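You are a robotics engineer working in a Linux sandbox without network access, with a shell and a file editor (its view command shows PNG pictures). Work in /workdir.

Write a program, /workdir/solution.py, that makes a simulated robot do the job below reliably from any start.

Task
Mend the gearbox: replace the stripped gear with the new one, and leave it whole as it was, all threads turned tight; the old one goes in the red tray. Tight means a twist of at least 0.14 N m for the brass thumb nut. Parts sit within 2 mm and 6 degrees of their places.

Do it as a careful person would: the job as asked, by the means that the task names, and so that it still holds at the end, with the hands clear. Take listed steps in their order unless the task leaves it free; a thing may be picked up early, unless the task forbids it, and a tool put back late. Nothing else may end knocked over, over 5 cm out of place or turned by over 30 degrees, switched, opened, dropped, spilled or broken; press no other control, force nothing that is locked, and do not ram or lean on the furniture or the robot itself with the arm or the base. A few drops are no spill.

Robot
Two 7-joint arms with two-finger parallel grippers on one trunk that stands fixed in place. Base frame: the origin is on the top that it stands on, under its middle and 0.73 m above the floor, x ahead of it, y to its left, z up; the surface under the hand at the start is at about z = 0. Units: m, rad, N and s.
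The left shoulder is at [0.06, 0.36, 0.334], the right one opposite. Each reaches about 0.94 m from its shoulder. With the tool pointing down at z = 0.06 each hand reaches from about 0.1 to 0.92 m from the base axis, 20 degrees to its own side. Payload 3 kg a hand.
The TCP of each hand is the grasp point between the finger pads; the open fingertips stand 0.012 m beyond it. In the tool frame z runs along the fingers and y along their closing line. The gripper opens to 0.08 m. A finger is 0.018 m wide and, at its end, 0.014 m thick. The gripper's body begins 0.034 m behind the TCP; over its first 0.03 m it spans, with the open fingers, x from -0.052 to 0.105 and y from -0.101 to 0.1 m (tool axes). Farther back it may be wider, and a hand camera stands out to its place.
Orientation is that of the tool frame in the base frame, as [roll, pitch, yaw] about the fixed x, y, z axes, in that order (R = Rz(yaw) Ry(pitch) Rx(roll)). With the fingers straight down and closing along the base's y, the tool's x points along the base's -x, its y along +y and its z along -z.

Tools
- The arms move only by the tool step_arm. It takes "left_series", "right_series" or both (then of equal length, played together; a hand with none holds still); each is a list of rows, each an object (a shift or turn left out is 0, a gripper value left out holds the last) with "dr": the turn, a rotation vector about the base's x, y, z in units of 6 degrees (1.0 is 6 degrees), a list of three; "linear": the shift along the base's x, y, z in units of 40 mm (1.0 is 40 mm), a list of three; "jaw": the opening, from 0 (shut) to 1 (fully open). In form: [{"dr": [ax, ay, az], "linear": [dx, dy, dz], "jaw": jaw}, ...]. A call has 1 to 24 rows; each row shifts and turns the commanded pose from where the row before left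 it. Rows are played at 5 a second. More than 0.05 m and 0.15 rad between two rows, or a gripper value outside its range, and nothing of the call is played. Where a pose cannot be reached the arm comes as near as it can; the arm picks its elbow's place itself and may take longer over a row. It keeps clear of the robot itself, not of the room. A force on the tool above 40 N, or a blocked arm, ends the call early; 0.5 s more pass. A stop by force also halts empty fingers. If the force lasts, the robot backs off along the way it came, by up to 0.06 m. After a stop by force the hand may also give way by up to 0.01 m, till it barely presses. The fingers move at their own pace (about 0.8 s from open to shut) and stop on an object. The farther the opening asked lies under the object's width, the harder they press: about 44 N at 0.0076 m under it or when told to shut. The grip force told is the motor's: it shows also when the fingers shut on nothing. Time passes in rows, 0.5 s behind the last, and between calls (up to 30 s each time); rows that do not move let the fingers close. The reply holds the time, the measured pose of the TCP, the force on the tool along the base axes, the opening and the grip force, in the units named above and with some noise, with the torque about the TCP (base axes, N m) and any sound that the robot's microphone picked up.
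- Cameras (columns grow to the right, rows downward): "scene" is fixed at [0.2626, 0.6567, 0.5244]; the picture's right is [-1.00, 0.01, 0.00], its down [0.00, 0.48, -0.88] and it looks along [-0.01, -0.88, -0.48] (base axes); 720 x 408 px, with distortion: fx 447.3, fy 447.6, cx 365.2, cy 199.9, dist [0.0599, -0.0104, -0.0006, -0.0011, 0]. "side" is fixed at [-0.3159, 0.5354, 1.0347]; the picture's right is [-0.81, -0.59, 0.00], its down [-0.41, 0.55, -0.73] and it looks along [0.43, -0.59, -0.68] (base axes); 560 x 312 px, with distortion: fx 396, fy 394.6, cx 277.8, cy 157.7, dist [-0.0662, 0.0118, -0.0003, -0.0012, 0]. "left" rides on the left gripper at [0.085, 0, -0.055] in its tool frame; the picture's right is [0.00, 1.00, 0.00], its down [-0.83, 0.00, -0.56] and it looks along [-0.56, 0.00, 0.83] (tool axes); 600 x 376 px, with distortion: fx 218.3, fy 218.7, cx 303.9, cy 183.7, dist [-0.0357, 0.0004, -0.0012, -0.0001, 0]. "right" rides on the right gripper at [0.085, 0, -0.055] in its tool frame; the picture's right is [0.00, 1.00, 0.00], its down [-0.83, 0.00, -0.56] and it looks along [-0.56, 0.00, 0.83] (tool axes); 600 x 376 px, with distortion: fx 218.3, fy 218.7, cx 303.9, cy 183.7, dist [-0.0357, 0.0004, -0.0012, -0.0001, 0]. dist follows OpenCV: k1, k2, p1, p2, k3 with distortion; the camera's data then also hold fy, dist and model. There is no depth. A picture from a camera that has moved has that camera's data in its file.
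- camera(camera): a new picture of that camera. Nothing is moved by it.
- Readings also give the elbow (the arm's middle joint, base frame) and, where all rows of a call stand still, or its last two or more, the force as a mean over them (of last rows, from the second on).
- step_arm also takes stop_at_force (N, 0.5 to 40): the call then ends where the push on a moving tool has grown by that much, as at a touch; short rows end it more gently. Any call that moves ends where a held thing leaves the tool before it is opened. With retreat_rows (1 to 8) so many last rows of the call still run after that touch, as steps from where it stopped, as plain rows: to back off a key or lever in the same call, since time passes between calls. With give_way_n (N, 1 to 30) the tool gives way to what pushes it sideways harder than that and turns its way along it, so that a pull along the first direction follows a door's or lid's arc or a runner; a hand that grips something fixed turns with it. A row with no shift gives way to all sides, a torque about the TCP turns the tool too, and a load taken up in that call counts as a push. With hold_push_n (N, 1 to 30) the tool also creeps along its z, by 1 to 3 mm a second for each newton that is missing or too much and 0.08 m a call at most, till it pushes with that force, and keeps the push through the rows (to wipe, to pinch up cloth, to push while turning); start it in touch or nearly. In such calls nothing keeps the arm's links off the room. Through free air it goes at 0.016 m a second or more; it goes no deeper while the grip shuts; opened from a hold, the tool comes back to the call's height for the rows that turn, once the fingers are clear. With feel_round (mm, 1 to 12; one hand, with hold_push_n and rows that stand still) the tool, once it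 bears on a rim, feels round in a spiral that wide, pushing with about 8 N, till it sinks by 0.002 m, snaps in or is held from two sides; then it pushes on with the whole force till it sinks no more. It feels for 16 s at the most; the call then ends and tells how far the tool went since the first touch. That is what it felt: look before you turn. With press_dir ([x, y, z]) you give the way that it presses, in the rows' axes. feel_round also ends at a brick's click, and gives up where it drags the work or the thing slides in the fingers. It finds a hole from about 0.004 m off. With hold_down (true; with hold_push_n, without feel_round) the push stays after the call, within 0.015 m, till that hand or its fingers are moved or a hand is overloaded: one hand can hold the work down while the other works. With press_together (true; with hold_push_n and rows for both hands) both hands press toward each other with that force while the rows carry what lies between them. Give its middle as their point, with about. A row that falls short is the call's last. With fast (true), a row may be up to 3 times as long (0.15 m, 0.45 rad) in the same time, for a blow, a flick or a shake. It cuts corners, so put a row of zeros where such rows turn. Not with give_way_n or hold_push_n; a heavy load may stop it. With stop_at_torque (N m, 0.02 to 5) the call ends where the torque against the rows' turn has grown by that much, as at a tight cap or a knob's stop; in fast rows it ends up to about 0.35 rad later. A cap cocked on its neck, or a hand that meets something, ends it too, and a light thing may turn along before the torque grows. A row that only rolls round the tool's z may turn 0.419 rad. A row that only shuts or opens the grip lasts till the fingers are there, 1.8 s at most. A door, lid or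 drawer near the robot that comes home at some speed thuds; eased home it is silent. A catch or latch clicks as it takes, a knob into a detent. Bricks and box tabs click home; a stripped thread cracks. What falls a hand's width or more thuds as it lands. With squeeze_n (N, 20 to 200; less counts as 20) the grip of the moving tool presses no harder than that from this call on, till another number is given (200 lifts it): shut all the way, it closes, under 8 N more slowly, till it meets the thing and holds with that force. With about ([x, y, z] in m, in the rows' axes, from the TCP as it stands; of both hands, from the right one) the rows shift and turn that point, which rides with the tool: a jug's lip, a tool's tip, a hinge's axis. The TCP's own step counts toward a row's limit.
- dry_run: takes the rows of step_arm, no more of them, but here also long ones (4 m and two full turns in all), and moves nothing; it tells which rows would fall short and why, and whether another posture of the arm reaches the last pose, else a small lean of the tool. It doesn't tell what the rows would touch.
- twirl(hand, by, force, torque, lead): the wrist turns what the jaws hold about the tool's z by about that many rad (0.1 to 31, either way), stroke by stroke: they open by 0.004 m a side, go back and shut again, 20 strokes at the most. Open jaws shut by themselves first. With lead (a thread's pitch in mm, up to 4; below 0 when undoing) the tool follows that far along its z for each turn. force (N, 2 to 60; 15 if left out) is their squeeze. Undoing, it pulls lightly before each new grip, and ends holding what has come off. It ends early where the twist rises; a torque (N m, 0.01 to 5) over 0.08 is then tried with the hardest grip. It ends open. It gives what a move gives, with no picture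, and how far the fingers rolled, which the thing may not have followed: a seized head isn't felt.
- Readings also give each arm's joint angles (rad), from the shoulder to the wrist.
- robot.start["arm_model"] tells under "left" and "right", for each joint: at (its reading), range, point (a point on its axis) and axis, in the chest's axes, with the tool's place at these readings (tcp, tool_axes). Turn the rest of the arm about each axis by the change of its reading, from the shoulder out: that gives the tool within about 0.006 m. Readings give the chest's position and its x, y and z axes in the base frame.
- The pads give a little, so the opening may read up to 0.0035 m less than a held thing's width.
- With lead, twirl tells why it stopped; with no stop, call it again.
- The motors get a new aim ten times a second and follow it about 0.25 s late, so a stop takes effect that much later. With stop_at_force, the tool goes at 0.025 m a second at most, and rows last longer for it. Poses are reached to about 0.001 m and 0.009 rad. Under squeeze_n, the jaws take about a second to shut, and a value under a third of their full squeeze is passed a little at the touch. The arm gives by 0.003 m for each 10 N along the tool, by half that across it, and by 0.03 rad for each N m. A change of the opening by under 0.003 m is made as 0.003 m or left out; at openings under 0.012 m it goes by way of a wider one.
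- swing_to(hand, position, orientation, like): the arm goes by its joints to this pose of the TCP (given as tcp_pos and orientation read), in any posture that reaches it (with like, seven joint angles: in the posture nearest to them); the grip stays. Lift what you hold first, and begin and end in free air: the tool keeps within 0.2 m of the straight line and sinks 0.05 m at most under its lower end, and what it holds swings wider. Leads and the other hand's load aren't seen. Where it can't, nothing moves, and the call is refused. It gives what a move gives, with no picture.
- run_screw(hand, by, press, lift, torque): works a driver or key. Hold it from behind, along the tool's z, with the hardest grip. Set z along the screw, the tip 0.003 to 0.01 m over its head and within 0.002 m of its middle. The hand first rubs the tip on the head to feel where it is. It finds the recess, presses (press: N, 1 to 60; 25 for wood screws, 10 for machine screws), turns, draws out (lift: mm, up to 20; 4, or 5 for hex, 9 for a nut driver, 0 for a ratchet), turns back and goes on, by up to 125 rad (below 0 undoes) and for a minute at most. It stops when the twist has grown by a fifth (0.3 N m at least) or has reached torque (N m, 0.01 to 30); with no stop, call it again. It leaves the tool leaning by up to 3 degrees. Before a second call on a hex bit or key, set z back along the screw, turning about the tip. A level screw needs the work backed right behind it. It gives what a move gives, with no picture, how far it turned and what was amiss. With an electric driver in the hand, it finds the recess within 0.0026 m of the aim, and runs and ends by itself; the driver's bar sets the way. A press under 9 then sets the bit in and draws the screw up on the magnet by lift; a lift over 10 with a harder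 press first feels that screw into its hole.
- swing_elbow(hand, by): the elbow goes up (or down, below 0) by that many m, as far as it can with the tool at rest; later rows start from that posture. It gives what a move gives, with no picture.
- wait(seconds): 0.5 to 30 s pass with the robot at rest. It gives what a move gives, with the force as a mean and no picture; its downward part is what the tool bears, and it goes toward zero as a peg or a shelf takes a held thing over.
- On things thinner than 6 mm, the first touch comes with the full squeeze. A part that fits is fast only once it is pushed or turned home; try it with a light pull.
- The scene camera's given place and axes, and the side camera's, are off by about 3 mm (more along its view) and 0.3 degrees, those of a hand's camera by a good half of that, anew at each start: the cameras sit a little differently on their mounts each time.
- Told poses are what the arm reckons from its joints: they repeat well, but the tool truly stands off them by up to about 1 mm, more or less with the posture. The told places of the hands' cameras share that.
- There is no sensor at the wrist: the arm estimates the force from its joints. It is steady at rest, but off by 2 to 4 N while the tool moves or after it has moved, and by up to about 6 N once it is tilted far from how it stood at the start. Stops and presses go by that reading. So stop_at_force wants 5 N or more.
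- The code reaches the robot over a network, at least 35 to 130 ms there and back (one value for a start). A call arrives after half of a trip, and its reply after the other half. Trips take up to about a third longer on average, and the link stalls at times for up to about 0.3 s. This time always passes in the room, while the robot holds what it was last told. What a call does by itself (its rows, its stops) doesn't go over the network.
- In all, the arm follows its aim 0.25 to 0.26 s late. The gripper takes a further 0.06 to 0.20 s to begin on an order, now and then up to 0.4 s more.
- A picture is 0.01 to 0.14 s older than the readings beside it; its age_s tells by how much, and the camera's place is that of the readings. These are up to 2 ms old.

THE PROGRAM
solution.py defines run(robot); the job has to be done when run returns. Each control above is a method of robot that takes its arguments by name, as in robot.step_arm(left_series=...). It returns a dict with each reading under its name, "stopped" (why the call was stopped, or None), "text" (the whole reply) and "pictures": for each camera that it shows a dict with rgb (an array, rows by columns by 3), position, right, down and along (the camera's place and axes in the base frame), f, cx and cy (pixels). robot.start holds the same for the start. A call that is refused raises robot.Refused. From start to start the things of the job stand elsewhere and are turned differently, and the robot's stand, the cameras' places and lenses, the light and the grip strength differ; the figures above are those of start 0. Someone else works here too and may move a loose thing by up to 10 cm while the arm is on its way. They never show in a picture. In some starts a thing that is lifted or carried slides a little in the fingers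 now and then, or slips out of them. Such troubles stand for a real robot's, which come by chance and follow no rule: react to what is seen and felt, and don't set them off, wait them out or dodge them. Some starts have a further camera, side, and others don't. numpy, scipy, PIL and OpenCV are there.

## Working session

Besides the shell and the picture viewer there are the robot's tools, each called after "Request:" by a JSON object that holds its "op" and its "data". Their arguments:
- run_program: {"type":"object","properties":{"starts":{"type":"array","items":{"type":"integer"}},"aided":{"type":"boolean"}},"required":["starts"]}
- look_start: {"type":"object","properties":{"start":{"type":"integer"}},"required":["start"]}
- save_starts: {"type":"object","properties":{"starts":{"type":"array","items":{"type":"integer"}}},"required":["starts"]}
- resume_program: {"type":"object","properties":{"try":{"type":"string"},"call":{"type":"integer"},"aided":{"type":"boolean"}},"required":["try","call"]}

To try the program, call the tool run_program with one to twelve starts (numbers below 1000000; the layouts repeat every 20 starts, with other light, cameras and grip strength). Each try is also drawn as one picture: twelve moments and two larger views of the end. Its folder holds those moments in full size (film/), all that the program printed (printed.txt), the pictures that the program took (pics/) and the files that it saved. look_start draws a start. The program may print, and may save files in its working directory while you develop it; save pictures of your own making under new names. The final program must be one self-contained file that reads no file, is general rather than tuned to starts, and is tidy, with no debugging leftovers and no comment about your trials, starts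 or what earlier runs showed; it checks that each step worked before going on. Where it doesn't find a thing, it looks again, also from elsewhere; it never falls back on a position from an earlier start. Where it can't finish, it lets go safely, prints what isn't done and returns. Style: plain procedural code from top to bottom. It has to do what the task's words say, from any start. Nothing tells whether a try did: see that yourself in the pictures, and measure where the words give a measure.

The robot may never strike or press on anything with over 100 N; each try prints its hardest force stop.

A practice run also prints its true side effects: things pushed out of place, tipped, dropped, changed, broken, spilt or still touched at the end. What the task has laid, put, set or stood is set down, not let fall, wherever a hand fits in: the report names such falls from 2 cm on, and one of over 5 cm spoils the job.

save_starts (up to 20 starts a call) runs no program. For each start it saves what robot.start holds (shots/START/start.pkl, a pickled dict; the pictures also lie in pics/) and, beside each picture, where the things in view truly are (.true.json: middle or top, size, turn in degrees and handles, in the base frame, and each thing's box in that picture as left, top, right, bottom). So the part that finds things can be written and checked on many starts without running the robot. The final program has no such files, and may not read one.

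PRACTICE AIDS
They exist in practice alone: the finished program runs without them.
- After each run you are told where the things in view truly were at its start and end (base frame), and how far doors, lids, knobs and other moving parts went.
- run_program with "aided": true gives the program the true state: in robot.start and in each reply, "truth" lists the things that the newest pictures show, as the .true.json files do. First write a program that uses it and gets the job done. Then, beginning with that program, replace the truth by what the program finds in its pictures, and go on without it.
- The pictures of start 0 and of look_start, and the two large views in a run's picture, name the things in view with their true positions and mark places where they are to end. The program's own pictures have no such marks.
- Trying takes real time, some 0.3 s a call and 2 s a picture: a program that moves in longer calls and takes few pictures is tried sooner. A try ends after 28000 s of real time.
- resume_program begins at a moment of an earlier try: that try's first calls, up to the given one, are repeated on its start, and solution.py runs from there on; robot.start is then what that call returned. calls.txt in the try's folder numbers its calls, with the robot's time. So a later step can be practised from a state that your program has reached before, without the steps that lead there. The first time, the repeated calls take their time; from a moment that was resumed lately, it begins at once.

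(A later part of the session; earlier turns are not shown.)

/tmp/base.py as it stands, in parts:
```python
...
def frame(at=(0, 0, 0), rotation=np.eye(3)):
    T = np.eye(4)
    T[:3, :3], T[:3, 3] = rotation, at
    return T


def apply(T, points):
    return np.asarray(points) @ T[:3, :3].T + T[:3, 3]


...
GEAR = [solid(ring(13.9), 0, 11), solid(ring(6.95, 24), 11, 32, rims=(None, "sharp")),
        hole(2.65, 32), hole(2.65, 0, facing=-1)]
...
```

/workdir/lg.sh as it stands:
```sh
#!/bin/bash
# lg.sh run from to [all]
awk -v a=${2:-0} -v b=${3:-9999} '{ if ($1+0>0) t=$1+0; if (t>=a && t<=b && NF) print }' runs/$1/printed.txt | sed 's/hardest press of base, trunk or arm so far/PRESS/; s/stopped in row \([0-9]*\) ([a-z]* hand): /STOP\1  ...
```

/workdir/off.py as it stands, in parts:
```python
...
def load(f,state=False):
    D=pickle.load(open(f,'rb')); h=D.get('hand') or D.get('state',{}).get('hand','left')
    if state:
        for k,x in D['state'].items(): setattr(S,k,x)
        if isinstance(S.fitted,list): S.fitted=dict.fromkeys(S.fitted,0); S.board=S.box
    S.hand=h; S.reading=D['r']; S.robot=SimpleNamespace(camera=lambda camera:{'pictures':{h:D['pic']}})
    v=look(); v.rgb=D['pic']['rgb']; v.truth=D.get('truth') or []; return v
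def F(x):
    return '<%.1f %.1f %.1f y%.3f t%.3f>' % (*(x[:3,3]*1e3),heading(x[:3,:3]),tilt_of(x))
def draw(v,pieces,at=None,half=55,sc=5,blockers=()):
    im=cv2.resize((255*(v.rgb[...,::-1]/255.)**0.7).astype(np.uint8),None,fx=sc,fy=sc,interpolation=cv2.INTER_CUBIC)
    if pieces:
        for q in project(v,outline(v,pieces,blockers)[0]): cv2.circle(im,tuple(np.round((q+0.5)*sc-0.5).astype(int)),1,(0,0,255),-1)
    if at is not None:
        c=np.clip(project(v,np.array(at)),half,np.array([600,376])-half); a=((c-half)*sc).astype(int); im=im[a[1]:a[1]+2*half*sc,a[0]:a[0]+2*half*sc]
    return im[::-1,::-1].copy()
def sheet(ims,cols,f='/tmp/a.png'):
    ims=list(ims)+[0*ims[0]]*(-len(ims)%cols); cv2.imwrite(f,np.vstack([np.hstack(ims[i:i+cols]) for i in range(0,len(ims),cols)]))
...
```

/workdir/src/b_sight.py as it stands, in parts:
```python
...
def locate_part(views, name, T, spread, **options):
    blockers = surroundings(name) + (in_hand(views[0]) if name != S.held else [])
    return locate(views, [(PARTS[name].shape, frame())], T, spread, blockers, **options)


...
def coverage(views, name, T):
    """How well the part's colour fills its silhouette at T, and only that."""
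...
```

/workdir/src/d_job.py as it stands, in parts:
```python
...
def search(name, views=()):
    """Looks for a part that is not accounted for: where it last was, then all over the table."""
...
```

Request:
{"op": "run_program", "data": {"starts": [6,13,1,2], "aided": true}}

```text
start 6: the program ran to its end; ended at 1056 s after 693 calls; force stops 1, the hardest at 40 N; side effects: none; picture: runs/022_start6/film.png
truly, at the start (base frame, m): gear middle [0.298, -0.208, 0.025], turned -139.0 degrees; gearbox lid middle [0.263, 0.036, 0.076], turned -90.0 degrees; brass thumb nut middle [0.309, 0.059, 0.076], turned -90.0 degrees; brass thumb nut middle [0.217, 0.007, 0.076], turned -90.0 degrees; swing knob middle [0.253, 0.047, 0.104], turned -90.0 degrees; scrap top [0.263, 0.302, 0.013], turned -90.0 degrees; blue shorts middle [0.502, 0.433, 0.033], its own corners (two of the hem, then the upper outer ends) [[0.554, 0.424, 0.001], [0.549, 0.541, 0.001], [0.441, 0.555, 0.003], [0.414, 0.406, 0.003]], the middle of its top edge [0.486, 0.511, 0.001], 18% lying open; gearbox leaflet middle [0.517, 0.083, 0.133], turned -93.0 degrees; red tray middle [0.263, 0.302, 0.02], turned -90.0 degrees; motor on its stand middle [0.26, 0.101, 0.061], turned -90.0 degrees; yellow t-shirt middle [0.479, -0.353, 0.035], its own corners (two of the hem, then the upper outer ends) [[0.56, -0.358, 0.002], [0.484, -0.376, 0.001], [0.463, -0.255, 0.001], [0.54, -0.426, 0.003]], the middle of its top edge [0.387, -0.3, 0.002], 17% lying open; repair board middle [0.263, 0.042, 0.005], turned -90.0 degrees
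truly, at the end (base frame, m): gear middle [0.249, 0.046, 0.067], turned -164.0 degrees; gearbox lid middle [0.259, 0.034, 0.076], turned -91.0 degrees; brass thumb nut middle [0.305, 0.056, 0.076], turned 30.0 degrees; brass thumb nut middle [0.212, 0.007, 0.076], turned 123.0 degrees; swing knob middle [0.249, 0.046, 0.104], turned -92.0 degrees; stripped gear middle [0.262, 0.304, 0.029], turned 34.0 degrees; scrap top [0.263, 0.302, 0.013], turned -90.0 degrees
1 <248.9 46.2 109.1 y-2.604 t0.016v> lag 12.1 F [-7.8, 11.3, 35.5] M -0.05 w 19.3 44.0
1049.1  look 62 <248.9 46.5 144.2 y-2.604 t0.016v> w 38.4  lid[259, 34, 76] y-91.0 t0 knob[249, 46, 104] y-92.0 t0
1049.1  check_seated knob #62
1049.1 .   fit <248.3 46.0 90.6 y-0.028 t0.000> -> (<248.2 46.0 90.0 y-0.028 t0.051> 0.7656) 
The gearbox is mended, and the old gear is in the red tray.
1049.1  ===== <lambda>
1049.1  ===== w
1049.1  rest
1054.1 . swing True [1.019, -0.382, 0.009, 2.796, 0.017, 0.712, -1.59] -> [0.656, -0.461, 0.054, 2.546, 0.028, 1.054, 0.689]
1056.3 . swing True [0.656, -0.461, 0.054, 2.546, 0.028, 1.054, 0.689] -> [-0.07, -0.335, 0.052, 1.84, 0.021, 1.635, -0.021]

start 13: the program ran to its end; ended at 820 s after 526 calls; force stops 0; side effects: none; picture: runs/022_start13/film.png
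truly, at the start (base frame, m): gear middle [0.233, -0.178, 0.025], turned -141.0 degrees; gearbox lid middle [0.263, -0.064, 0.076], turned -90.0 degrees; brass thumb nut middle [0.309, -0.041, 0.076], turned -90.0 degrees; brass thumb nut middle [0.217, -0.093, 0.076], turned -90.0 degrees; swing knob middle [0.253, -0.053, 0.104], turned -90.0 degrees; scrap top [0.263, 0.202, 0.013], turned -90.0 degrees; gearbox leaflet middle [0.483, -0.122, 0.133], turned -92.0 degrees; yellow t-shirt middle [0.479, -0.453, 0.035], its own corners (two of the hem, then the upper outer ends) [[0.56, -0.458, 0.002], [0.484, -0.476, 0.001], [0.463, -0.355, 0.001], [0.54, -0.526, 0.003]], the middle of its top edge [0.387, -0.4, 0.002], 17% lying open; blue shorts middle [0.502, 0.333, 0.033], its own corners (two of the hem, then the upper outer ends) [[0.554, 0.324, 0.001], [0.549, 0.441, 0.001], [0.441, 0.455, 0.003], [0.414, 0.306, 0.003]], the middle of its top edge [0.486, 0.411, 0.001], 18% lying open; motor on its stand middle [0.26, 0.001, 0.061], turned -90.0 degrees; red tray middle [0.263, 0.202, 0.02], turned -90.0 degrees
truly, at the end (base frame, m): gear middle [0.251, -0.052, 0.067], turned -80.0 degrees; gearbox lid middle [0.26, -0.064, 0.076], turned -92.0 degrees; brass thumb nut middle [0.307, -0.041, 0.076], turned 147.0 degrees; brass thumb nut middle [0.214, -0.092, 0.076], turned 105.0 degrees; swing knob middle [0.251, -0.052, 0.104], turned -92.0 degrees; stripped gear middle [0.264, 0.201, 0.029], turned 37.0 degrees; scrap top [0.263, 0.202, 0.013], turned -90.0 degrees
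9.1 y-0.988 t0.002v> lag 5.4 F [-2.0, 3.3, 11.8] M -0.18 w 19.2 42.0 heard: snap
 814.5  look 59 <250.1 -51.0 143.7 y-0.988 t0.002v> w 38.1  lid[260, -64, 76] y-92.0 t0 knob[251, -52, 104] y-92.0 t0
 814.5  check_seated knob #59
 814.5 .   fit <250.8 -51.9 90.4 y-0.018 t0.000> -> (<250.6 -52.3 89.9 y-0.018 t0.045> 0.8615) 
The gearbox is mended, and the old gear is in the red tray.
 814.5  ===== <lambda>
 814.5  ===== w
 814.5  rest
 817.6 . swing True [1.299, -0.115, -0.161, 2.522, -0.028, 0.73, 0.169] -> [0.693, -0.461, 0.019, 2.545, 0.01, 1.054, 0.705]
 819.8 . swing True [0.693, -0.461, 0.019, 2.545, 0.01, 1.054, 0.705] -> [-0.077, -0.335, 0.059, 1.838, 0.019, 1.637, -0.017]

start 1: the program ran to its end; ended at 811 s after 590 calls; force stops 0; side effects: none; picture: runs/022_start1/film.png
truly, at the start (base frame, m): gear middle [0.152, -0.224, 0.016], turned 31.0 degrees; gearbox lid middle [0.263, -0.064, 0.076], turned -90.0 degrees; brass thumb nut middle [0.309, -0.041, 0.076], turned -90.0 degrees; brass thumb nut middle [0.217, -0.093, 0.076], turned -90.0 degrees; swing knob middle [0.253, -0.053, 0.104], turned -90.0 degrees; scrap top [0.263, 0.202, 0.013], turned -90.0 degrees; yellow t-shirt middle [0.479, -0.453, 0.035], its own corners (two of the hem, then the upper outer ends) [[0.56, -0.457, 0.002], [0.484, -0.476, 0.001], [0.463, -0.355, 0.001], [0.54, -0.526, 0.003]], the middle of its top edge [0.388, -0.4, 0.002], 17% lying open; blue shorts middle [0.502, 0.333, 0.033], its own corners (two of the hem, then the upper outer ends) [[0.554, 0.324, 0.001], [0.549, 0.441, 0.001], [0.441, 0.456, 0.003], [0.414, 0.306, 0.003]], the middle of its top edge [0.485, 0.411, 0.001], 18% lying open; gearbox leaflet middle [0.501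, -0.069, 0.133], turned -97.0 degrees
truly, at the end (base frame, m): gear middle [0.251, -0.052, 0.067], turned 131.0 degrees; gearbox lid middle [0.261, -0.063, 0.076], turned -91.0 degrees; brass thumb nut middle [0.307, -0.041, 0.076], turned 150.0 degrees; brass thumb nut middle [0.215, -0.092, 0.076], turned -154.0 degrees; swing knob middle [0.251, -0.052, 0.104], turned -91.0 degrees; stripped gear middle [0.264, 0.196, 0.029], turned 32.0 degrees; scrap top [0.263, 0.202, 0.013], turned -90.0 degrees
0 108.8 y-0.999 t0.004v> lag 3.7 F [-2.7, 4.9, 10.6] M 0.17 w 19.6 38.3 heard: snap
 805.9  look 60 <251.9 -51.0 143.8 y-0.999 t0.004v> w 37.8  lid[261, -63, 76] y-91.0 t0 knob[251, -52, 104] y-91.0 t0
 805.9  check_seated knob #60
 805.9 .   fit <251.4 -52.2 90.9 y-0.018 t0.000> -> (<251.1 -52.7 91.0 y-0.018 t0.049> 0.6747) 
The gearbox is mended, and the old gear is in the red tray.
 805.9  ===== <lambda>
 805.9  ===== w
 805.9  rest
 808.7 . swing True [1.07, -0.11, 0.066, 2.52, 0.007, 0.726, 0.133] -> [0.691, -0.459, 0.019, 2.543, 0.014, 1.059, 0.705]
 810.7 . swing True [0.691, -0.459, 0.019, 2.543, 0.014, 1.059, 0.705] -> [-0.072, -0.335, 0.054, 1.84, 0.019, 1.637, -0.017]

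start 2: the program ran to its end; ended at 753 s after 510 calls; force stops 0; side effects: none; picture: runs/022_start2/film.png
truly, at the start (base frame, m): gear middle [0.225, -0.21, 0.025], turned 159.0 degrees; gearbox lid middle [0.263, -0.114, 0.076], turned -90.0 degrees; brass thumb nut middle [0.309, -0.091, 0.076], turned -90.0 degrees; brass thumb nut middle [0.217, -0.143, 0.076], turned -90.0 degrees; swing knob middle [0.253, -0.103, 0.104], turned -90.0 degrees; scrap top [0.263, 0.152, 0.013], turned -90.0 degrees; yellow t-shirt middle [0.479, -0.503, 0.035], its own corners (two of the hem, then the upper outer ends) [[0.56, -0.508, 0.002], [0.484, -0.526, 0.001], [0.463, -0.405, 0.001], [0.54, -0.576, 0.003]], the middle of its top edge [0.387, -0.45, 0.002], 17% lying open; gearbox leaflet middle [0.521, -0.081, 0.133], turned -90.0 degrees; blue shorts middle [0.502, 0.283, 0.033], its own corners (two of the hem, then the upper outer ends) [[0.554, 0.274, 0.001], [0.549, 0.391, 0.001], [0.441, 0.405, 0.003], [0.414, 0.256, 0.003]], the middle of its top edge [0.486, 0.361, 0.001], 18% lying open; motor on its stand middle [0.26, -0.049, 0.061], turned -90.0 degrees; red tray middle [0.263, 0.152, 0.02], turned -90.0 degrees
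truly, at the end (base frame, m): gear middle [0.253, -0.104, 0.067], turned -130.0 degrees; gearbox lid middle [0.262, -0.115, 0.076], turned -90.0 degrees; brass thumb nut middle [0.309, -0.092, 0.076], turned 143.0 degrees; brass thumb nut middle [0.217, -0.144, 0.076], turned 133.0 degrees; swing knob middle [0.253, -0.104, 0.104], turned -91.0 degrees; stripped gear middle [0.266, 0.151, 0.029], turned 30.0 degrees; scrap top [0.263, 0.152, 0.013], turned -90.0 degrees
y-0.969 t0.019v> lag 6.1 F [-2.6, 3.5, 14.5] M 0.12 w 19.5 37.3 heard: snap
 748.3  look 55 <252.5 -104.1 144.9 y-0.967 t0.021v> w 37.5  lid[262, -115, 76] y-90.0 t0 knob[253, -104, 104] y-91.0 t0
 748.3  check_seated knob #55
 748.3 .   fit <253.0 -104.4 91.2 y-0.008 t0.000> -> (<253.2 -104.8 90.2 y-0.008 t0.035> 0.9458) 
The gearbox is mended, and the old gear is in the red tray.
 748.3  ===== <lambda>
 748.3  ===== w
 748.3  rest
 750.9 . swing True [1.079, 0.016, 0.099, 2.375, -0.003, 0.731, 0.213] -> [0.707, -0.461, 0.005, 2.546, 0.009, 1.052, 0.709]
 753.0 . swing True [0.707, -0.461, 0.005, 2.546, 0.009, 1.052, 0.709] -> [-0.07, -0.337, 0.056, 1.841, 0.017, 1.635, -0.014]
```

```bash
cd /workdir && mkdir -p bak && cp -r src bak/src_022 && cat > sm.py <<'E'
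import sys,re,glob
for d in sorted(glob.glob('/workdir/runs/%s_*'%sys.argv[1])):
    if len(sys.argv)>2 and d.split('start')[-1] not in sys.argv[2:]: continue
    out=[]; t=0
    for l in open(d+'/printed.txt'):
        m=re.match(r'\s*(\d+\.\d)',l)
        if m: t=float(m.group(1))
        if '=====' in l:
            w=l.split('=====')[1].split()
            if len(w)>1: out.append('\n %d %s:'%(t,' '.join(w).replace('lay_aside','off').replace('put_on','on')))
        elif 'Setback' in l or 'Not done' in l or 'Error' in l: out.append('[%d %s]'%(t,l.strip().replace('Setback: ','')))
        elif 'sink ->' in l: out.append('%.1f'%(1e3*float(l.split('->')[1].split()[0])))
        elif 'feel_for_pin' in l: out.append('feel')
        elif 'tighten ->' in l: out.append('T' if 'True' in l else 'F')
        elif 'passed its limit' in l: out.append('(%d STOP %s)'%(t,re.search(r'limit at (\d+)',l).group(1)))
        elif 'leant' in l or 'blocked' in l: out.append('(%d leant)'%t)
        elif 'heard' in l: out.append('"%s"'%l.split('heard:')[1].strip()[:20])
        elif 'held_squarely' in l and 'False' in l: out.append('(%d askew)'%t)
        elif 'still_there' in l and 'False' in l: out.append('(%d %s gone)'%(t,l.split('still_there ')[1].split(' #')[0]))
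        elif re.search(r' search [a-z]',l) and t>20: out.append('search')
        elif re.search(r' inspect -> False',l): out.append('miss')
        elif re.search(r' swing False',l): out.append('noswing')
    s=' '.join(out); s=re.sub(r'\n \d+ [a-z_ ]+: (?=\n)','',s+' \n')
    print(d.split('/')[-1], s.replace('\n',' |'))
E
python3 sm.py 022
```

```text
022_start1  | 48 off knob: "pop"  | 366 on new gear: (391 askew) (397 askew) -0.2  | 447 on lid: 1.6 1.4 -0.1  | 491 on first nut: 0.2 F T  | 640 on second nut: -0.3 T  | 765 on knob: 1.0 "snap"  |
022_start13  | 32 off knob: "pop"  | 347 on new gear: (370 new gear gone) [370 the new gear is not between the jaws.] search -0.8  | 436 on lid: 1.2 1.3 1.5 1.4 -0.3  | 486 on first nut: -0.0 F F T  | 642 on second nut: 0.1 T  | 772 on knob: 1.7 "snap"  |
022_start2  | 36 off knob: "pop"  | 344 on new gear: -0.5  | 399 on lid: 0.9 1.1 -0.6  | 447 on first nut: 2.9 feel -0.6 T  | 580 on second nut: -0.5 T  | 709 on knob: 7.9 feel 1.3 "snap"  |
022_start6  | 4 get_bearings new gear: search  | 44 off knob: "pop" (73 STOP 40)  | 76 off first nut: noswing noswing  | 353 on new gear: -0.1  | 408 on lid: -0.1  | 447 on first nut: -0.3 F T [626 the first nut does not sit in its place.] search -0.3 T  | 840 on second nut: 0.0 F F T  | 1010 on knob: 9.0 feel "snap stopped in row " 0.5  |
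```

```bash
cd /workdir && f() { W=330 ./lg.sh $1 $2 $3 $4 | grep -v -E 'in_reach|recognise' | sed 's/ lag / L/; s/ play 1 / p /; s/(left hand)//' | cut -c1-${5:-200}; }; f 022_start6 60 77 "" 260 | tail -14; f 022_start6 76 175 | grep 'swing F'; echo; f 022_start6 612 645 all | tail -32; echo; f 022_start1 384 400 | head -20; echo; f 022_start13 362 372
```

```text
 61.3 set_down
 61.3 . choose_spot -> <187.2 -87.9 26.7 y-1.179 t0.003v> cpu 1.0
 68.6 . look 10 <187.5 -87.4 96.4 y-1.180 t0.002v> w 19.3 held knob <187.5 -87.4 78.4 y-0.130 t0.003> knob[187, -88, 91] y-98.0 t0
 68.6 .. fit <187.5 -87.4 78.4 y-0.130 t0.003> -> (<187.1 -87.3 78.4 y-0.130 t0.011> 0.5259) 
 68.6 . held_squarely #10 -> True 
 68.6 .. fit <308.8 -119.4 8.7 y0.002 t0.000> -> (<308.9 -120.0 8.8 y0.004 t0.000> 0.843) 
 68.6 . still_there new gear #10 -> True 
 68.6 . stand <187.2 -87.9 26.7 y-1.179 t0.003v>
 73.8 .. play 12 <187.4 -88.0 27.3 y-1.180 t0.002v> L0.0 F [3.0, 2.0, 1.7] M -0.04 w 19.3 44.0 STOP9 the force on the tool passed its limit at 40 N (the readings
 76.8 .. look 11 <187.7 -87.3 61.9 y-1.180 t0.002v> w 38.4 knob[188, -88, 22] y-98.0 t0
 76.8 ... fit <187.4 -88.0 8.7 y-0.130 t0.000> -> (<187.1 -87.3 8.7 y-0.131 t0.000> 0.6806) 
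 76.8 .. still_there knob #11 -> True 
 76.8 ===== lay_aside first nut
 76.8 take_off first nut left
 162.8 .. swing False [2.817, 0.607, -1.841, 2.688, 0.838, 0.833, 1.234] -> [2.817, 0.607, -1.841, 2.688, 0.838, 0.833, 1.234]
 163.9 . swing False [2.838, 0.745, -1.909, 2.66, 0.871, 0.99, 1.196] -> [2.838, 0.745, -1.909, 2.66, 0.871, 0.99, 1.196]

 612.7 .. p <307.2 58.4 85.6 y-1.955 t0.003v> L0.4 F [-1.2, 2.7, 3.3] M 0.07 w 19.7 44.1
 613.5 .. p <307.1 58.3 85.7 y-2.004 t0.003v> L0.6 F [-1.9, 2.3, 2.4] M 0.17 w 19.7 43.4
 614.4 .. p <307.1 58.4 85.8 y-2.051 t0.003v> L0.7 F [0.3, -0.8, -0.8] M 0.11 w 19.7 44.1
 615.2 .. p <307.1 58.4 85.8 y-2.104 t0.005v> L0.7 F [-3.1, 0.5, 0.1] M -0.01 w 19.7 44.2
 616.0 .. p <307.1 58.4 85.8 y-2.156 t0.002v> L0.7 F [1.3, -1.9, -1.5] M 0.04 w 19.7 43.8
 616.9 .. p <307.1 58.5 85.8 y-2.203 t0.002v> L0.7 F [-2.3, 0.7, 1.6] M 0.05 w 19.7 43.5
 617.7 .. p <307.1 58.6 85.8 y-2.254 t0.002v> L0.7 F [-1.9, 2.6, 2.2] M 0.09 w 19.7 43.8
 618.5 .. p <307.1 58.5 85.8 y-2.301 t0.002v> L0.7 F [-4.5, 5.4, 16.4] M 0.19 w 19.7 44.2
 619.3 .. p <307.1 58.6 85.8 y-2.355 t0.004v> L0.7 F [0.5, -1.5, 1.0] M -0.06 w 19.7 43.8
 620.2 .. p <307.0 58.5 85.8 y-2.400 t0.004v> L0.7 F [-8.4, 7.0, 20.5] M 0.08 w 19.7 43.7
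 621.0 .. p <307.0 58.5 85.9 y-2.455 t0.004v> L0.8 F [1.1, -3.3, -2.8] M -0.02 w 19.7 44.1
 621.8 .. p <307.1 58.5 85.9 y-2.505 t0.004v> L0.8 F [-4.3, 1.3, 1.5] M 0.2 w 19.7 44.2
 623.9 .. p <306.9 58.5 85.7 y-2.503 t0.004v> L0.6 F [-1.2, 2.9, 1.0] M -0.08 w 30.7 0.0
 623.9 . tighten -> True 
 626.8 look 44 <306.7 58.5 121.0 y-2.496 t0.004v> w 37.7 lid[260, 35, 77] y-91.0 t0 nut[307, 58, 76] y62.0 t0
 626.8 check_seated first nut #44
 626.8 . fit <307.5 58.9 68.6 y-0.004 t0.000> -> (<307.4 58.6 70.2 y-0.004 t0.018> 0.6056) 
Setback: the first nut does not sit in its place.
 626.8 search first nut
 626.8 . inspect first nut [307.5, 58.9, 68.6]
 631.0 .. swing True [0.374, -0.216, 0.545, 2.74, 0.197, 0.599, -1.752] -> [0.894, -0.188, -0.007, 2.747, -0.009, 0.585, -1.613]
 635.7 .. look 45 <308.3 58.4 125.1 y-0.873 t0.003v> w 79.9 lid[260, 35, 77] y-91.0 t0 nut[307, 58, 76] y62.0 t0
 640.1 .. look 46 <308.2 58.7 124.5 y2.217 t0.004v> w 79.9 lid[260, 35, 76] y-91.0 t0 nut[307, 58, 76] y62.0 t0
 640.1 .. blobs (#45 #46) first nut [307.5, 58.9, 68.6] -> ([304.0, 56.0, 80.0] [284.0, 84.0, 32.0]) 
 640.1 . inspect -> True cpu 1.8
 640.1 take_off first nut left
 643.2 . p <308.2 58.7 124.6 y2.217 t0.003v> L-0.3 F [1.6, 0.2, 2.6] M -0.12 w 37.7 0.2
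 644.5 . play 3 <308.0 58.9 147.7 y1.995 t0.003v> L0.2 F [0.4, 1.7, 1.1] M -0.11 w 37.7 0.1

 384.9 . look 29 <153.2 -221.6 88.7 y-2.197 t0.304v> w 38.1 gear[152, -224, 16] y31.0 t0
 384.9 .. fit <152.1 -223.3 -0.1 y0.019 t0.000> -> (<152.0 -223.8 -0.0 y0.017 t0.000> 0.6561) 
 384.9 . still_there new gear #29 -> True 
 388.7 . look 30 <152.9 -222.5 28.6 y-2.195 t0.304v> w 38.1 gear[152, -224, 16] y31.0 t0 nut[188, -171, 16] y28.0 t0
 388.7 .. fit <152.0 -223.8 -0.0 y0.017 t0.000> -> (<152.3 -223.9 -0.1 y0.017 t0.000> 0.601) 
 388.7 . still_there new gear #30 -> True 
 391.9 look 31 <152.3 -222.1 48.6 y-2.195 t0.304v> w 12.6 held new gear <151.5 -223.5 19.9 y0.017 t0.000> gear[151, -223, 36] y32.0 t0 nut[188, -171, 16] y28.0 t0
 391.9 . fit <151.5 -223.5 19.9 y0.017 t0.000> -> (<151.5 -223.1 19.9 y0.017 t0.004> 0.5265) 
 391.9 held_squarely #31 -> False 
 391.9 set_down
 391.9 . choose_spot -> <292.6 -351.3 37.7 y-1.441 t0.308v> 
 397.8 . look 32 <291.8 -350.7 107.1 y-1.439 t0.316v> w 12.6 held new gear <291.8 -352.3 78.4 y0.772 t0.010> gear[292, -352, 94] y75.0 t1
 397.8 .. fit <291.8 -352.3 78.4 y0.772 t0.010> -> (<291.6 -352.7 78.6 y0.772 t0.020> 0.6464) 
 397.8 . held_squarely #32 -> False 
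 397.8 . stand <292.6 -351.3 37.7 y-1.441 t0.308v>

 366.4 . look 29 <231.5 -174.6 104.3 y2.372 t0.004v> w 37.8 
 366.4 .. fit <232.4 -175.2 11.9 y-0.020 t0.000> -> (<230.7 -175.6 11.9 y-0.020 t0.000> 0.3829) 
 366.4 . still_there new gear #29 -> True 
 370.2 . look 30 <230.8 -175.8 43.1 y2.372 t0.004v> w 37.8 gear[233, -178, 25] y-141.0 t0 lid[247, -242, 20] y118.0 t0
 370.2 .. fit <230.7 -175.6 11.9 y-0.020 t0.000> -> (<231.7 -176.2 11.8 y-0.020 t0.000> 0.3441) 
 370.2 . still_there new gear #30 -> False 
Setback: the new gear is not between the jaws.
 371.7 search new gear
 371.7 . inspect new gear [230.7, -175.6, 11.9]
```

```bash
cd /workdir && cat > tg.py <<'E'
import sys,re,glob
for d in sorted(glob.glob('/workdir/runs/%s_*'%sys.argv[1])):
    on=False
    for l in open(d+'/printed.txt'):
        if 'tighten ->' in l: on=False; print(d.split('_start')[1], l.split()[0], l.split()[-1][0], ' '.join(seq))
        elif re.search(r' tighten \w+ nut',l): on=True; seq=[]; w0=None
        elif on and ' play ' in l:
            m=re.search(r'F \[(.*?)\] M (\S+) w (\S+)',l); w=float(m.group(3)); fz=float(m.group(1).split(',')[2])
            seq.append('%d'%round(100*float(m.group(2)))+('' if w0 and abs(w-w0)<0.25 else '(%.1f)'%w)+('!' if abs(fz)>8 else ''))
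            if not w0 or abs(w-w0)>=0.25: w0=w
E
python3 tg.py 022; python3 tg.py 019 | grep -v '(5\.' | head -24; grep -n -E ' (15[0-9]\.[0-9]) s' runs/022_start6/calls.txt | tr '\n' ' '
```

```text
1 615.2 F 8(30.4) 8 9 6 5(21.0) -1 5 11 15 15 11 11 12 8 9 10 17 13 10 11 5 9 9 8(31.1)
1 638.2 T 11(30.8) 10 9(19.6) 6 8 11 10 11 9 14 13 9 17 36 30 42 11(30.8)
1 762.9 T 11(30.8) 13 7(19.9) -2 19(19.6) 30 39 46 14(30.8)
13 608.6 F -6(31.1) -17 -14(21.0) 5 -7 13 0(30.8)
13 626.1 F -21(30.8) -32 -21(21.0) -15 -16 -12 -9 -4 1 -14(30.8)
13 639.5 T 1(30.8) -25 -8(20.3) 9 -27(31.1)
13 770.2 T -21(30.8) -17 -6 -10(19.6) 5 18 17 11 23 10 8 12 18(19.9) 23 39(20.3) 1(31.1)
2 577.5 T 6(31.5) 5 2(20.8) 23 34 31 25 26 22 20 26 19(20.5) 14 9(20.0) 2 26 35 45 14(30.7)
2 706.5 T 9(30.7) 14 21(21.0) 8 24 23 9 24 16(20.5) 2 -2(20.0) 7 33 38 40 39 50 23(30.7)
6 584.4 F -7(30.9) -10 -11 -10 -11 -15(19.7) -19 -11 -16 -14 -8 0 -8 -6 -7 -11 -7 -7 -13 -9 -13 -10 -8 -19 -10(30.7)
6 623.9 T -8(30.9) -11 0(19.7) 2 10 12 8 7 17 11 -1 4 5 9 19! -6 8! -2 20 -8(30.7)
6 837.9 T -14(30.9) -12 -21(20.9) 13 14 1 -14 -12 -7(20.4) -28 -35(19.9) -3 15 34 -8(30.7)
6 966.4 F -8(30.9) 7 9(20.3) -2(19.6) 1 -8 -10 -9 -16 -8 -15 -16 -20 -16 -2 1 -8 -22 -15 -20 -4 -2(30.7)
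6 991.4 F -30(31.2) -30 -27 -26(19.7) -29 -26 -28 -21 -24 -17 -21 -13 -15 -17 -17 -14 4 -1(30.7)
6 1007.7 T -12(30.9) -14 -32(20.0) -45(19.7) -2 6 18 -11(30.7)
0 520.5 F 5(31.0) 4 4(20.6) 12 13 10 13 7 2 -2 4 -2 11 4 3 3 10 9 9 12 16 13(30.7)
0 548.4 F 11(30.7) 13 7 5(19.7) 9 5 7 9 13 9 2 -1 7 16 16 16 8 8 6 1 0 0 1(30.7)
0 565.3 T 12(31.0) 11 6 5(20.4) -7 -13(19.9) 0 18 37 5(30.7)
0 686.6 F 4(30.7) 11 6 6(20.9) 5 8 8 12 16 12 9 3 5 5 9 15 16 11 5 9 13 16 -1(30.7)
0 700.5 T 10(30.7) 10 12(20.2) 36 40 14(31.2)
1 536.7 F 11(31.1) 12 12 12 12(21.0) 17 13 15 12 14 2 3 1 1 2 2 7 9 9 10 14 10 13 7(31.1)
1 563.1 F 19(30.8) 16 15(20.6) 16(20.3) 16(19.9) 28 35(19.6) 34 32 33 31 31 35 31(19.9) 29 35 40 40 32 40 33(20.3) 8(31.1)
1 578.6 T 6(30.8) 5 5 4 4(19.6) 28(19.9) 41 5(30.8)
1 684.2 F 0(30.8) 0 -4 -2(21.0) 19 18(21.3) 10(21.0) 6 6 10(20.6) -1 -1(19.9) 3 34 12(30.8)
1 707.8 T 11(30.8) 9 7 2 5(21.0) 22 23 19(21.3) 8 15(21.0) 12 8 8(20.6) 11 2(19.9) 12 29 42 16(30.8)
1 859.8 T 8(30.8) 10 14 20(21.0) 29 39(21.3) 26(21.0) 30 31 27(20.6) 24 20(19.9) 18 33 61 22(30.8)
1 1001.8 T 4(30.8) 7 3 10 12 24(19.9) 36 34 37 46 21(31.1)
1 1156.3 T 16(30.8) 21 28(21.0) 44 36(21.3) 37 32(21.0) 30 19 12(20.6) 4(20.3) 5(19.9) 20 44 45 59 29(30.8)
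1 1321.5 F 13(31.1) 12 10 17(19.9) 24 34 24 24 30 28 28 26 48(20.3) 26(31.1)
1 1344.0 T 21(31.5) 19 14(21.3) 25(21.0) 23 18 9(20.6) 6(20.3) 3(19.9) 16 27 31 30 41 43(20.3) 52 16(31.1)
1 1511.5 F 12(30.8) 15 15 18(19.9) 31 40 38 35 37 40 45 22(30.8)
1 1537.5 F 9(30.8) 8 7(21.0) 10 5(20.6) 8 15(20.3) 9(19.9) 23 35 29 36 38 37 29(20.3) 19 36(20.6) 30 32(21.0) 34 35 20(31.1)
1 1563.7 T 6(30.8) 11 8 15 21(20.6) 38 36(21.0) 43 33 37 27(21.3) 30 31(21.0) 23 25(20.6) 22 13(20.3) 3(19.9) 25 43 49 16(30.8)
13 498.7 F -15(31.1) -16 -11 -12(19.6) -4 -9 -15 -8 -7 -16 -7 -21 -21 -6 -4 -9 -5 -11 -19 -8 -14 -5 -4(30.8)
13 526.9 F -1(31.1) -3 -2 -2(21.0) -11 -23 2 2 9 -2 -1 6 -14 -17 -26 -12 -22 -23 -25 -22 -10 -7 -19(31.1)
13 549.4 F -5(30.8) -8 -15 -15 -23 -23(20.3) -23(19.9) -22 -8(19.6) -4 -18 -13 3 -14 8 -8(30.8)
13 576.6 F -9(31.1) -1 -4(21.0) 8 10 13 -6 8(20.6) 18 -18(20.3) -20(19.9) -19 -10(19.6) 3 20 18 1 -5(19.9) 20 7 12 -32(31.1)
13 596.1 T -15(30.8) -15 -13 -22(19.6) 2 -4 0(19.9) 3 12 24(20.3) -12(31.1)
13 786.6 F -20(30.8) -16 3 7(19.6) 24 9 4 7 -2 -11 1 19(19.9) 29 15 10 3 12 3 -3 -3(20.3) -4(20.6) 8 -13(30.4)
85:85 153.5 s step_arm 86:86 154.3 s step_arm 87:87 155.6 s step_arm 88:88 158.8 s step_arm 89:89 159.6 s step_arm 
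```

```bash
cd /workdir && f() { W=330 ./lg.sh $1 $2 $3 $4 | grep -v -E 'in_reach' | sed 's/ lag / L/; s/ play 1 / p /; s/(left hand)//' | cut -c1-${5:-200}; }; f 022_start13 18 32 | grep -v 'fit <'; grep -E 'fit.*2[23][0-9]\.[0-9] -17[0-9]' runs/022_start13/printed.txt | cut -c1-140; cat > /tmp/t.py <<'E'
exec(open('/workdir/off.py').read())
vs=[load(f'runs/022_start13/v{n:03d}.pkl',True) for n in (7,8)]
T0=frame([0.2324,-0.1752,0.0119]); T1=frame([0.233,-0.178,0.009])
sheet([draw(v,[(GEAR,T)],apply(T1,[0,0,0.015]),half=50,sc=5) for v in vs for T in (T0,T1)],2)
for T in (T0,T1):
    T2,q=locate_part(vs,'new gear',T,[0.003]*3+[0.06,0.06,0.1],reaches=(5,4,3,3,2,2)); print(F(T2),q,coverage(vs,'new gear',T2))
E
python3 /tmp/t.py
```

```text
 28.5 .. look 7 <232.1 -177.5 85.1 y2.236 t0.002v> w 80.1 gear[233, -178, 25] y-141.0 t0
 366.4 ..   fit <232.4 -175.2 11.9 y-0.020 t0.000> -> (<230.7 -175.6 11.9 y-0.020 t0.000> 0.3829) 
 370.2 ..   fit <230.7 -175.6 11.9 y-0.020 t0.000> -> (<231.7 -176.2 11.8 y-0.020 t0.000> 0.3441) 
 397.9 ..   fit <232.4 -177.0 8.4 y-0.016 t0.000> -> (<232.4 -176.8 8.4 y-0.017 t0.000> 0.6705) 
 401.9 ..   fit <232.4 -176.8 8.4 y-0.017 t0.000> -> (<232.7 -176.9 8.5 y-0.016 t0.000> 0.6056) 
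 404.4 .   fit <232.0 -176.2 28.7 y-0.017 t0.000> -> (<231.3 -176.7 28.8 y-0.017 t0.010> 0.6399) 
<232.5 -175.2 11.9 y-0.018 t0.013> 0.63976234 0.7816309
<233.4 -176.3 8.6 y-0.009 t0.036> 0.77255946 0.8134026
```

View /tmp/a.png

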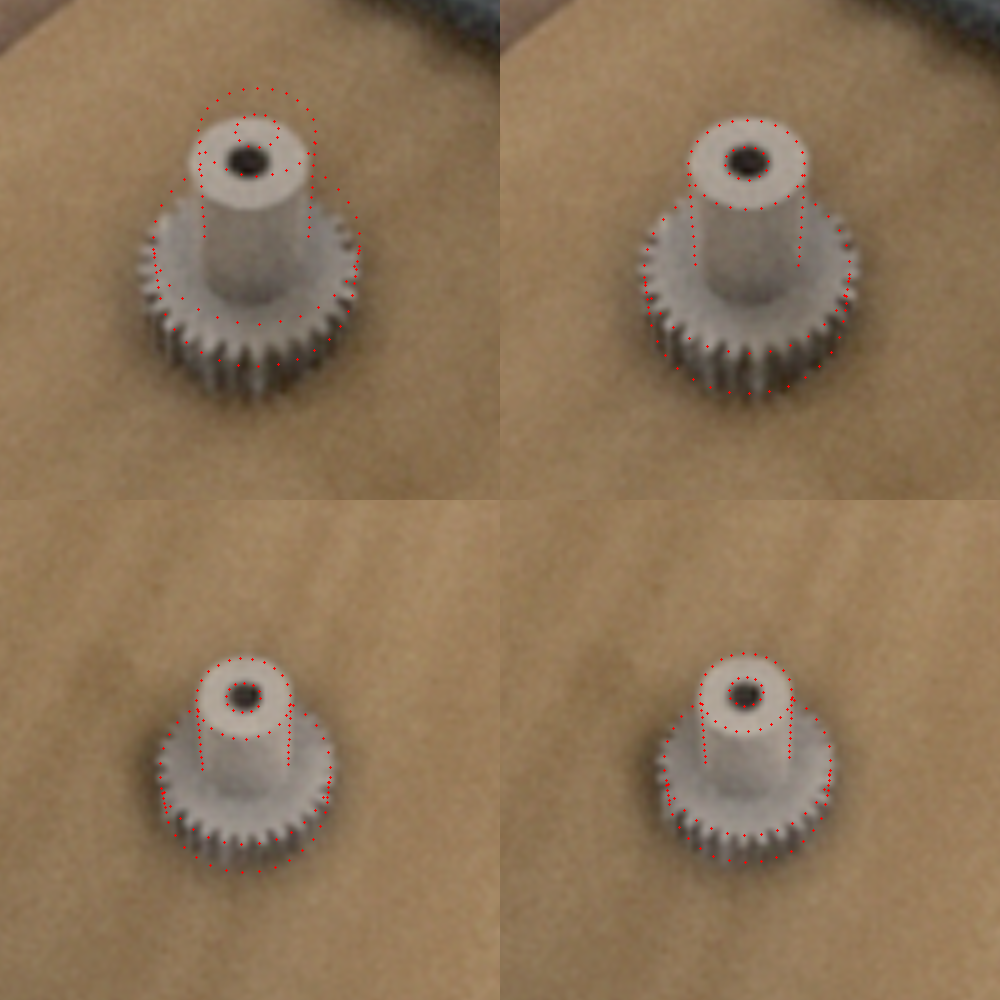

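```bash
cd /workdir && ls && wc -l src/* && cat mk.sh && cat ed.py
```

```text
bak
crop.py
dev
ed.py
lg.sh
mk.sh
mont.py
off.py
pics
runs
shots
sm.py
solution.py
src
start0
tab.py
tg.py
  202 src/a_shapes.py
  351 src/b_sight.py
  256 src/c_motion.py
  676 src/d_job.py
   86 src/z_debug.py
 1571 total
#!/bin/bash
cd /workdir; cat src/a_shapes.py src/b_sight.py src/c_motion.py src/d_job.py > solution.py
for f in "$@"; do cat src/$f.py >> solution.py; done
python3 -c "import runpy; runpy.run_path('solution.py')" && wc -l solution.py
def sub(p,pairs):
    p='/workdir/src/'+p+'.py'; s=open(p).read()
    for a,b in pairs:
        if isinstance(a,tuple):
            assert s.count(a[0])==1,(p,a,s.count(a[0]))
            i=s.index(a[0]); j=s.index(a[1],i+1) if a[1] else len(s); s=s[:i]+b+s[j:]
        else:
            assert s.count(a)==1,(p,a,s.count(a)); s=s.replace(a,b)
    open(p,'w').write(s)
```

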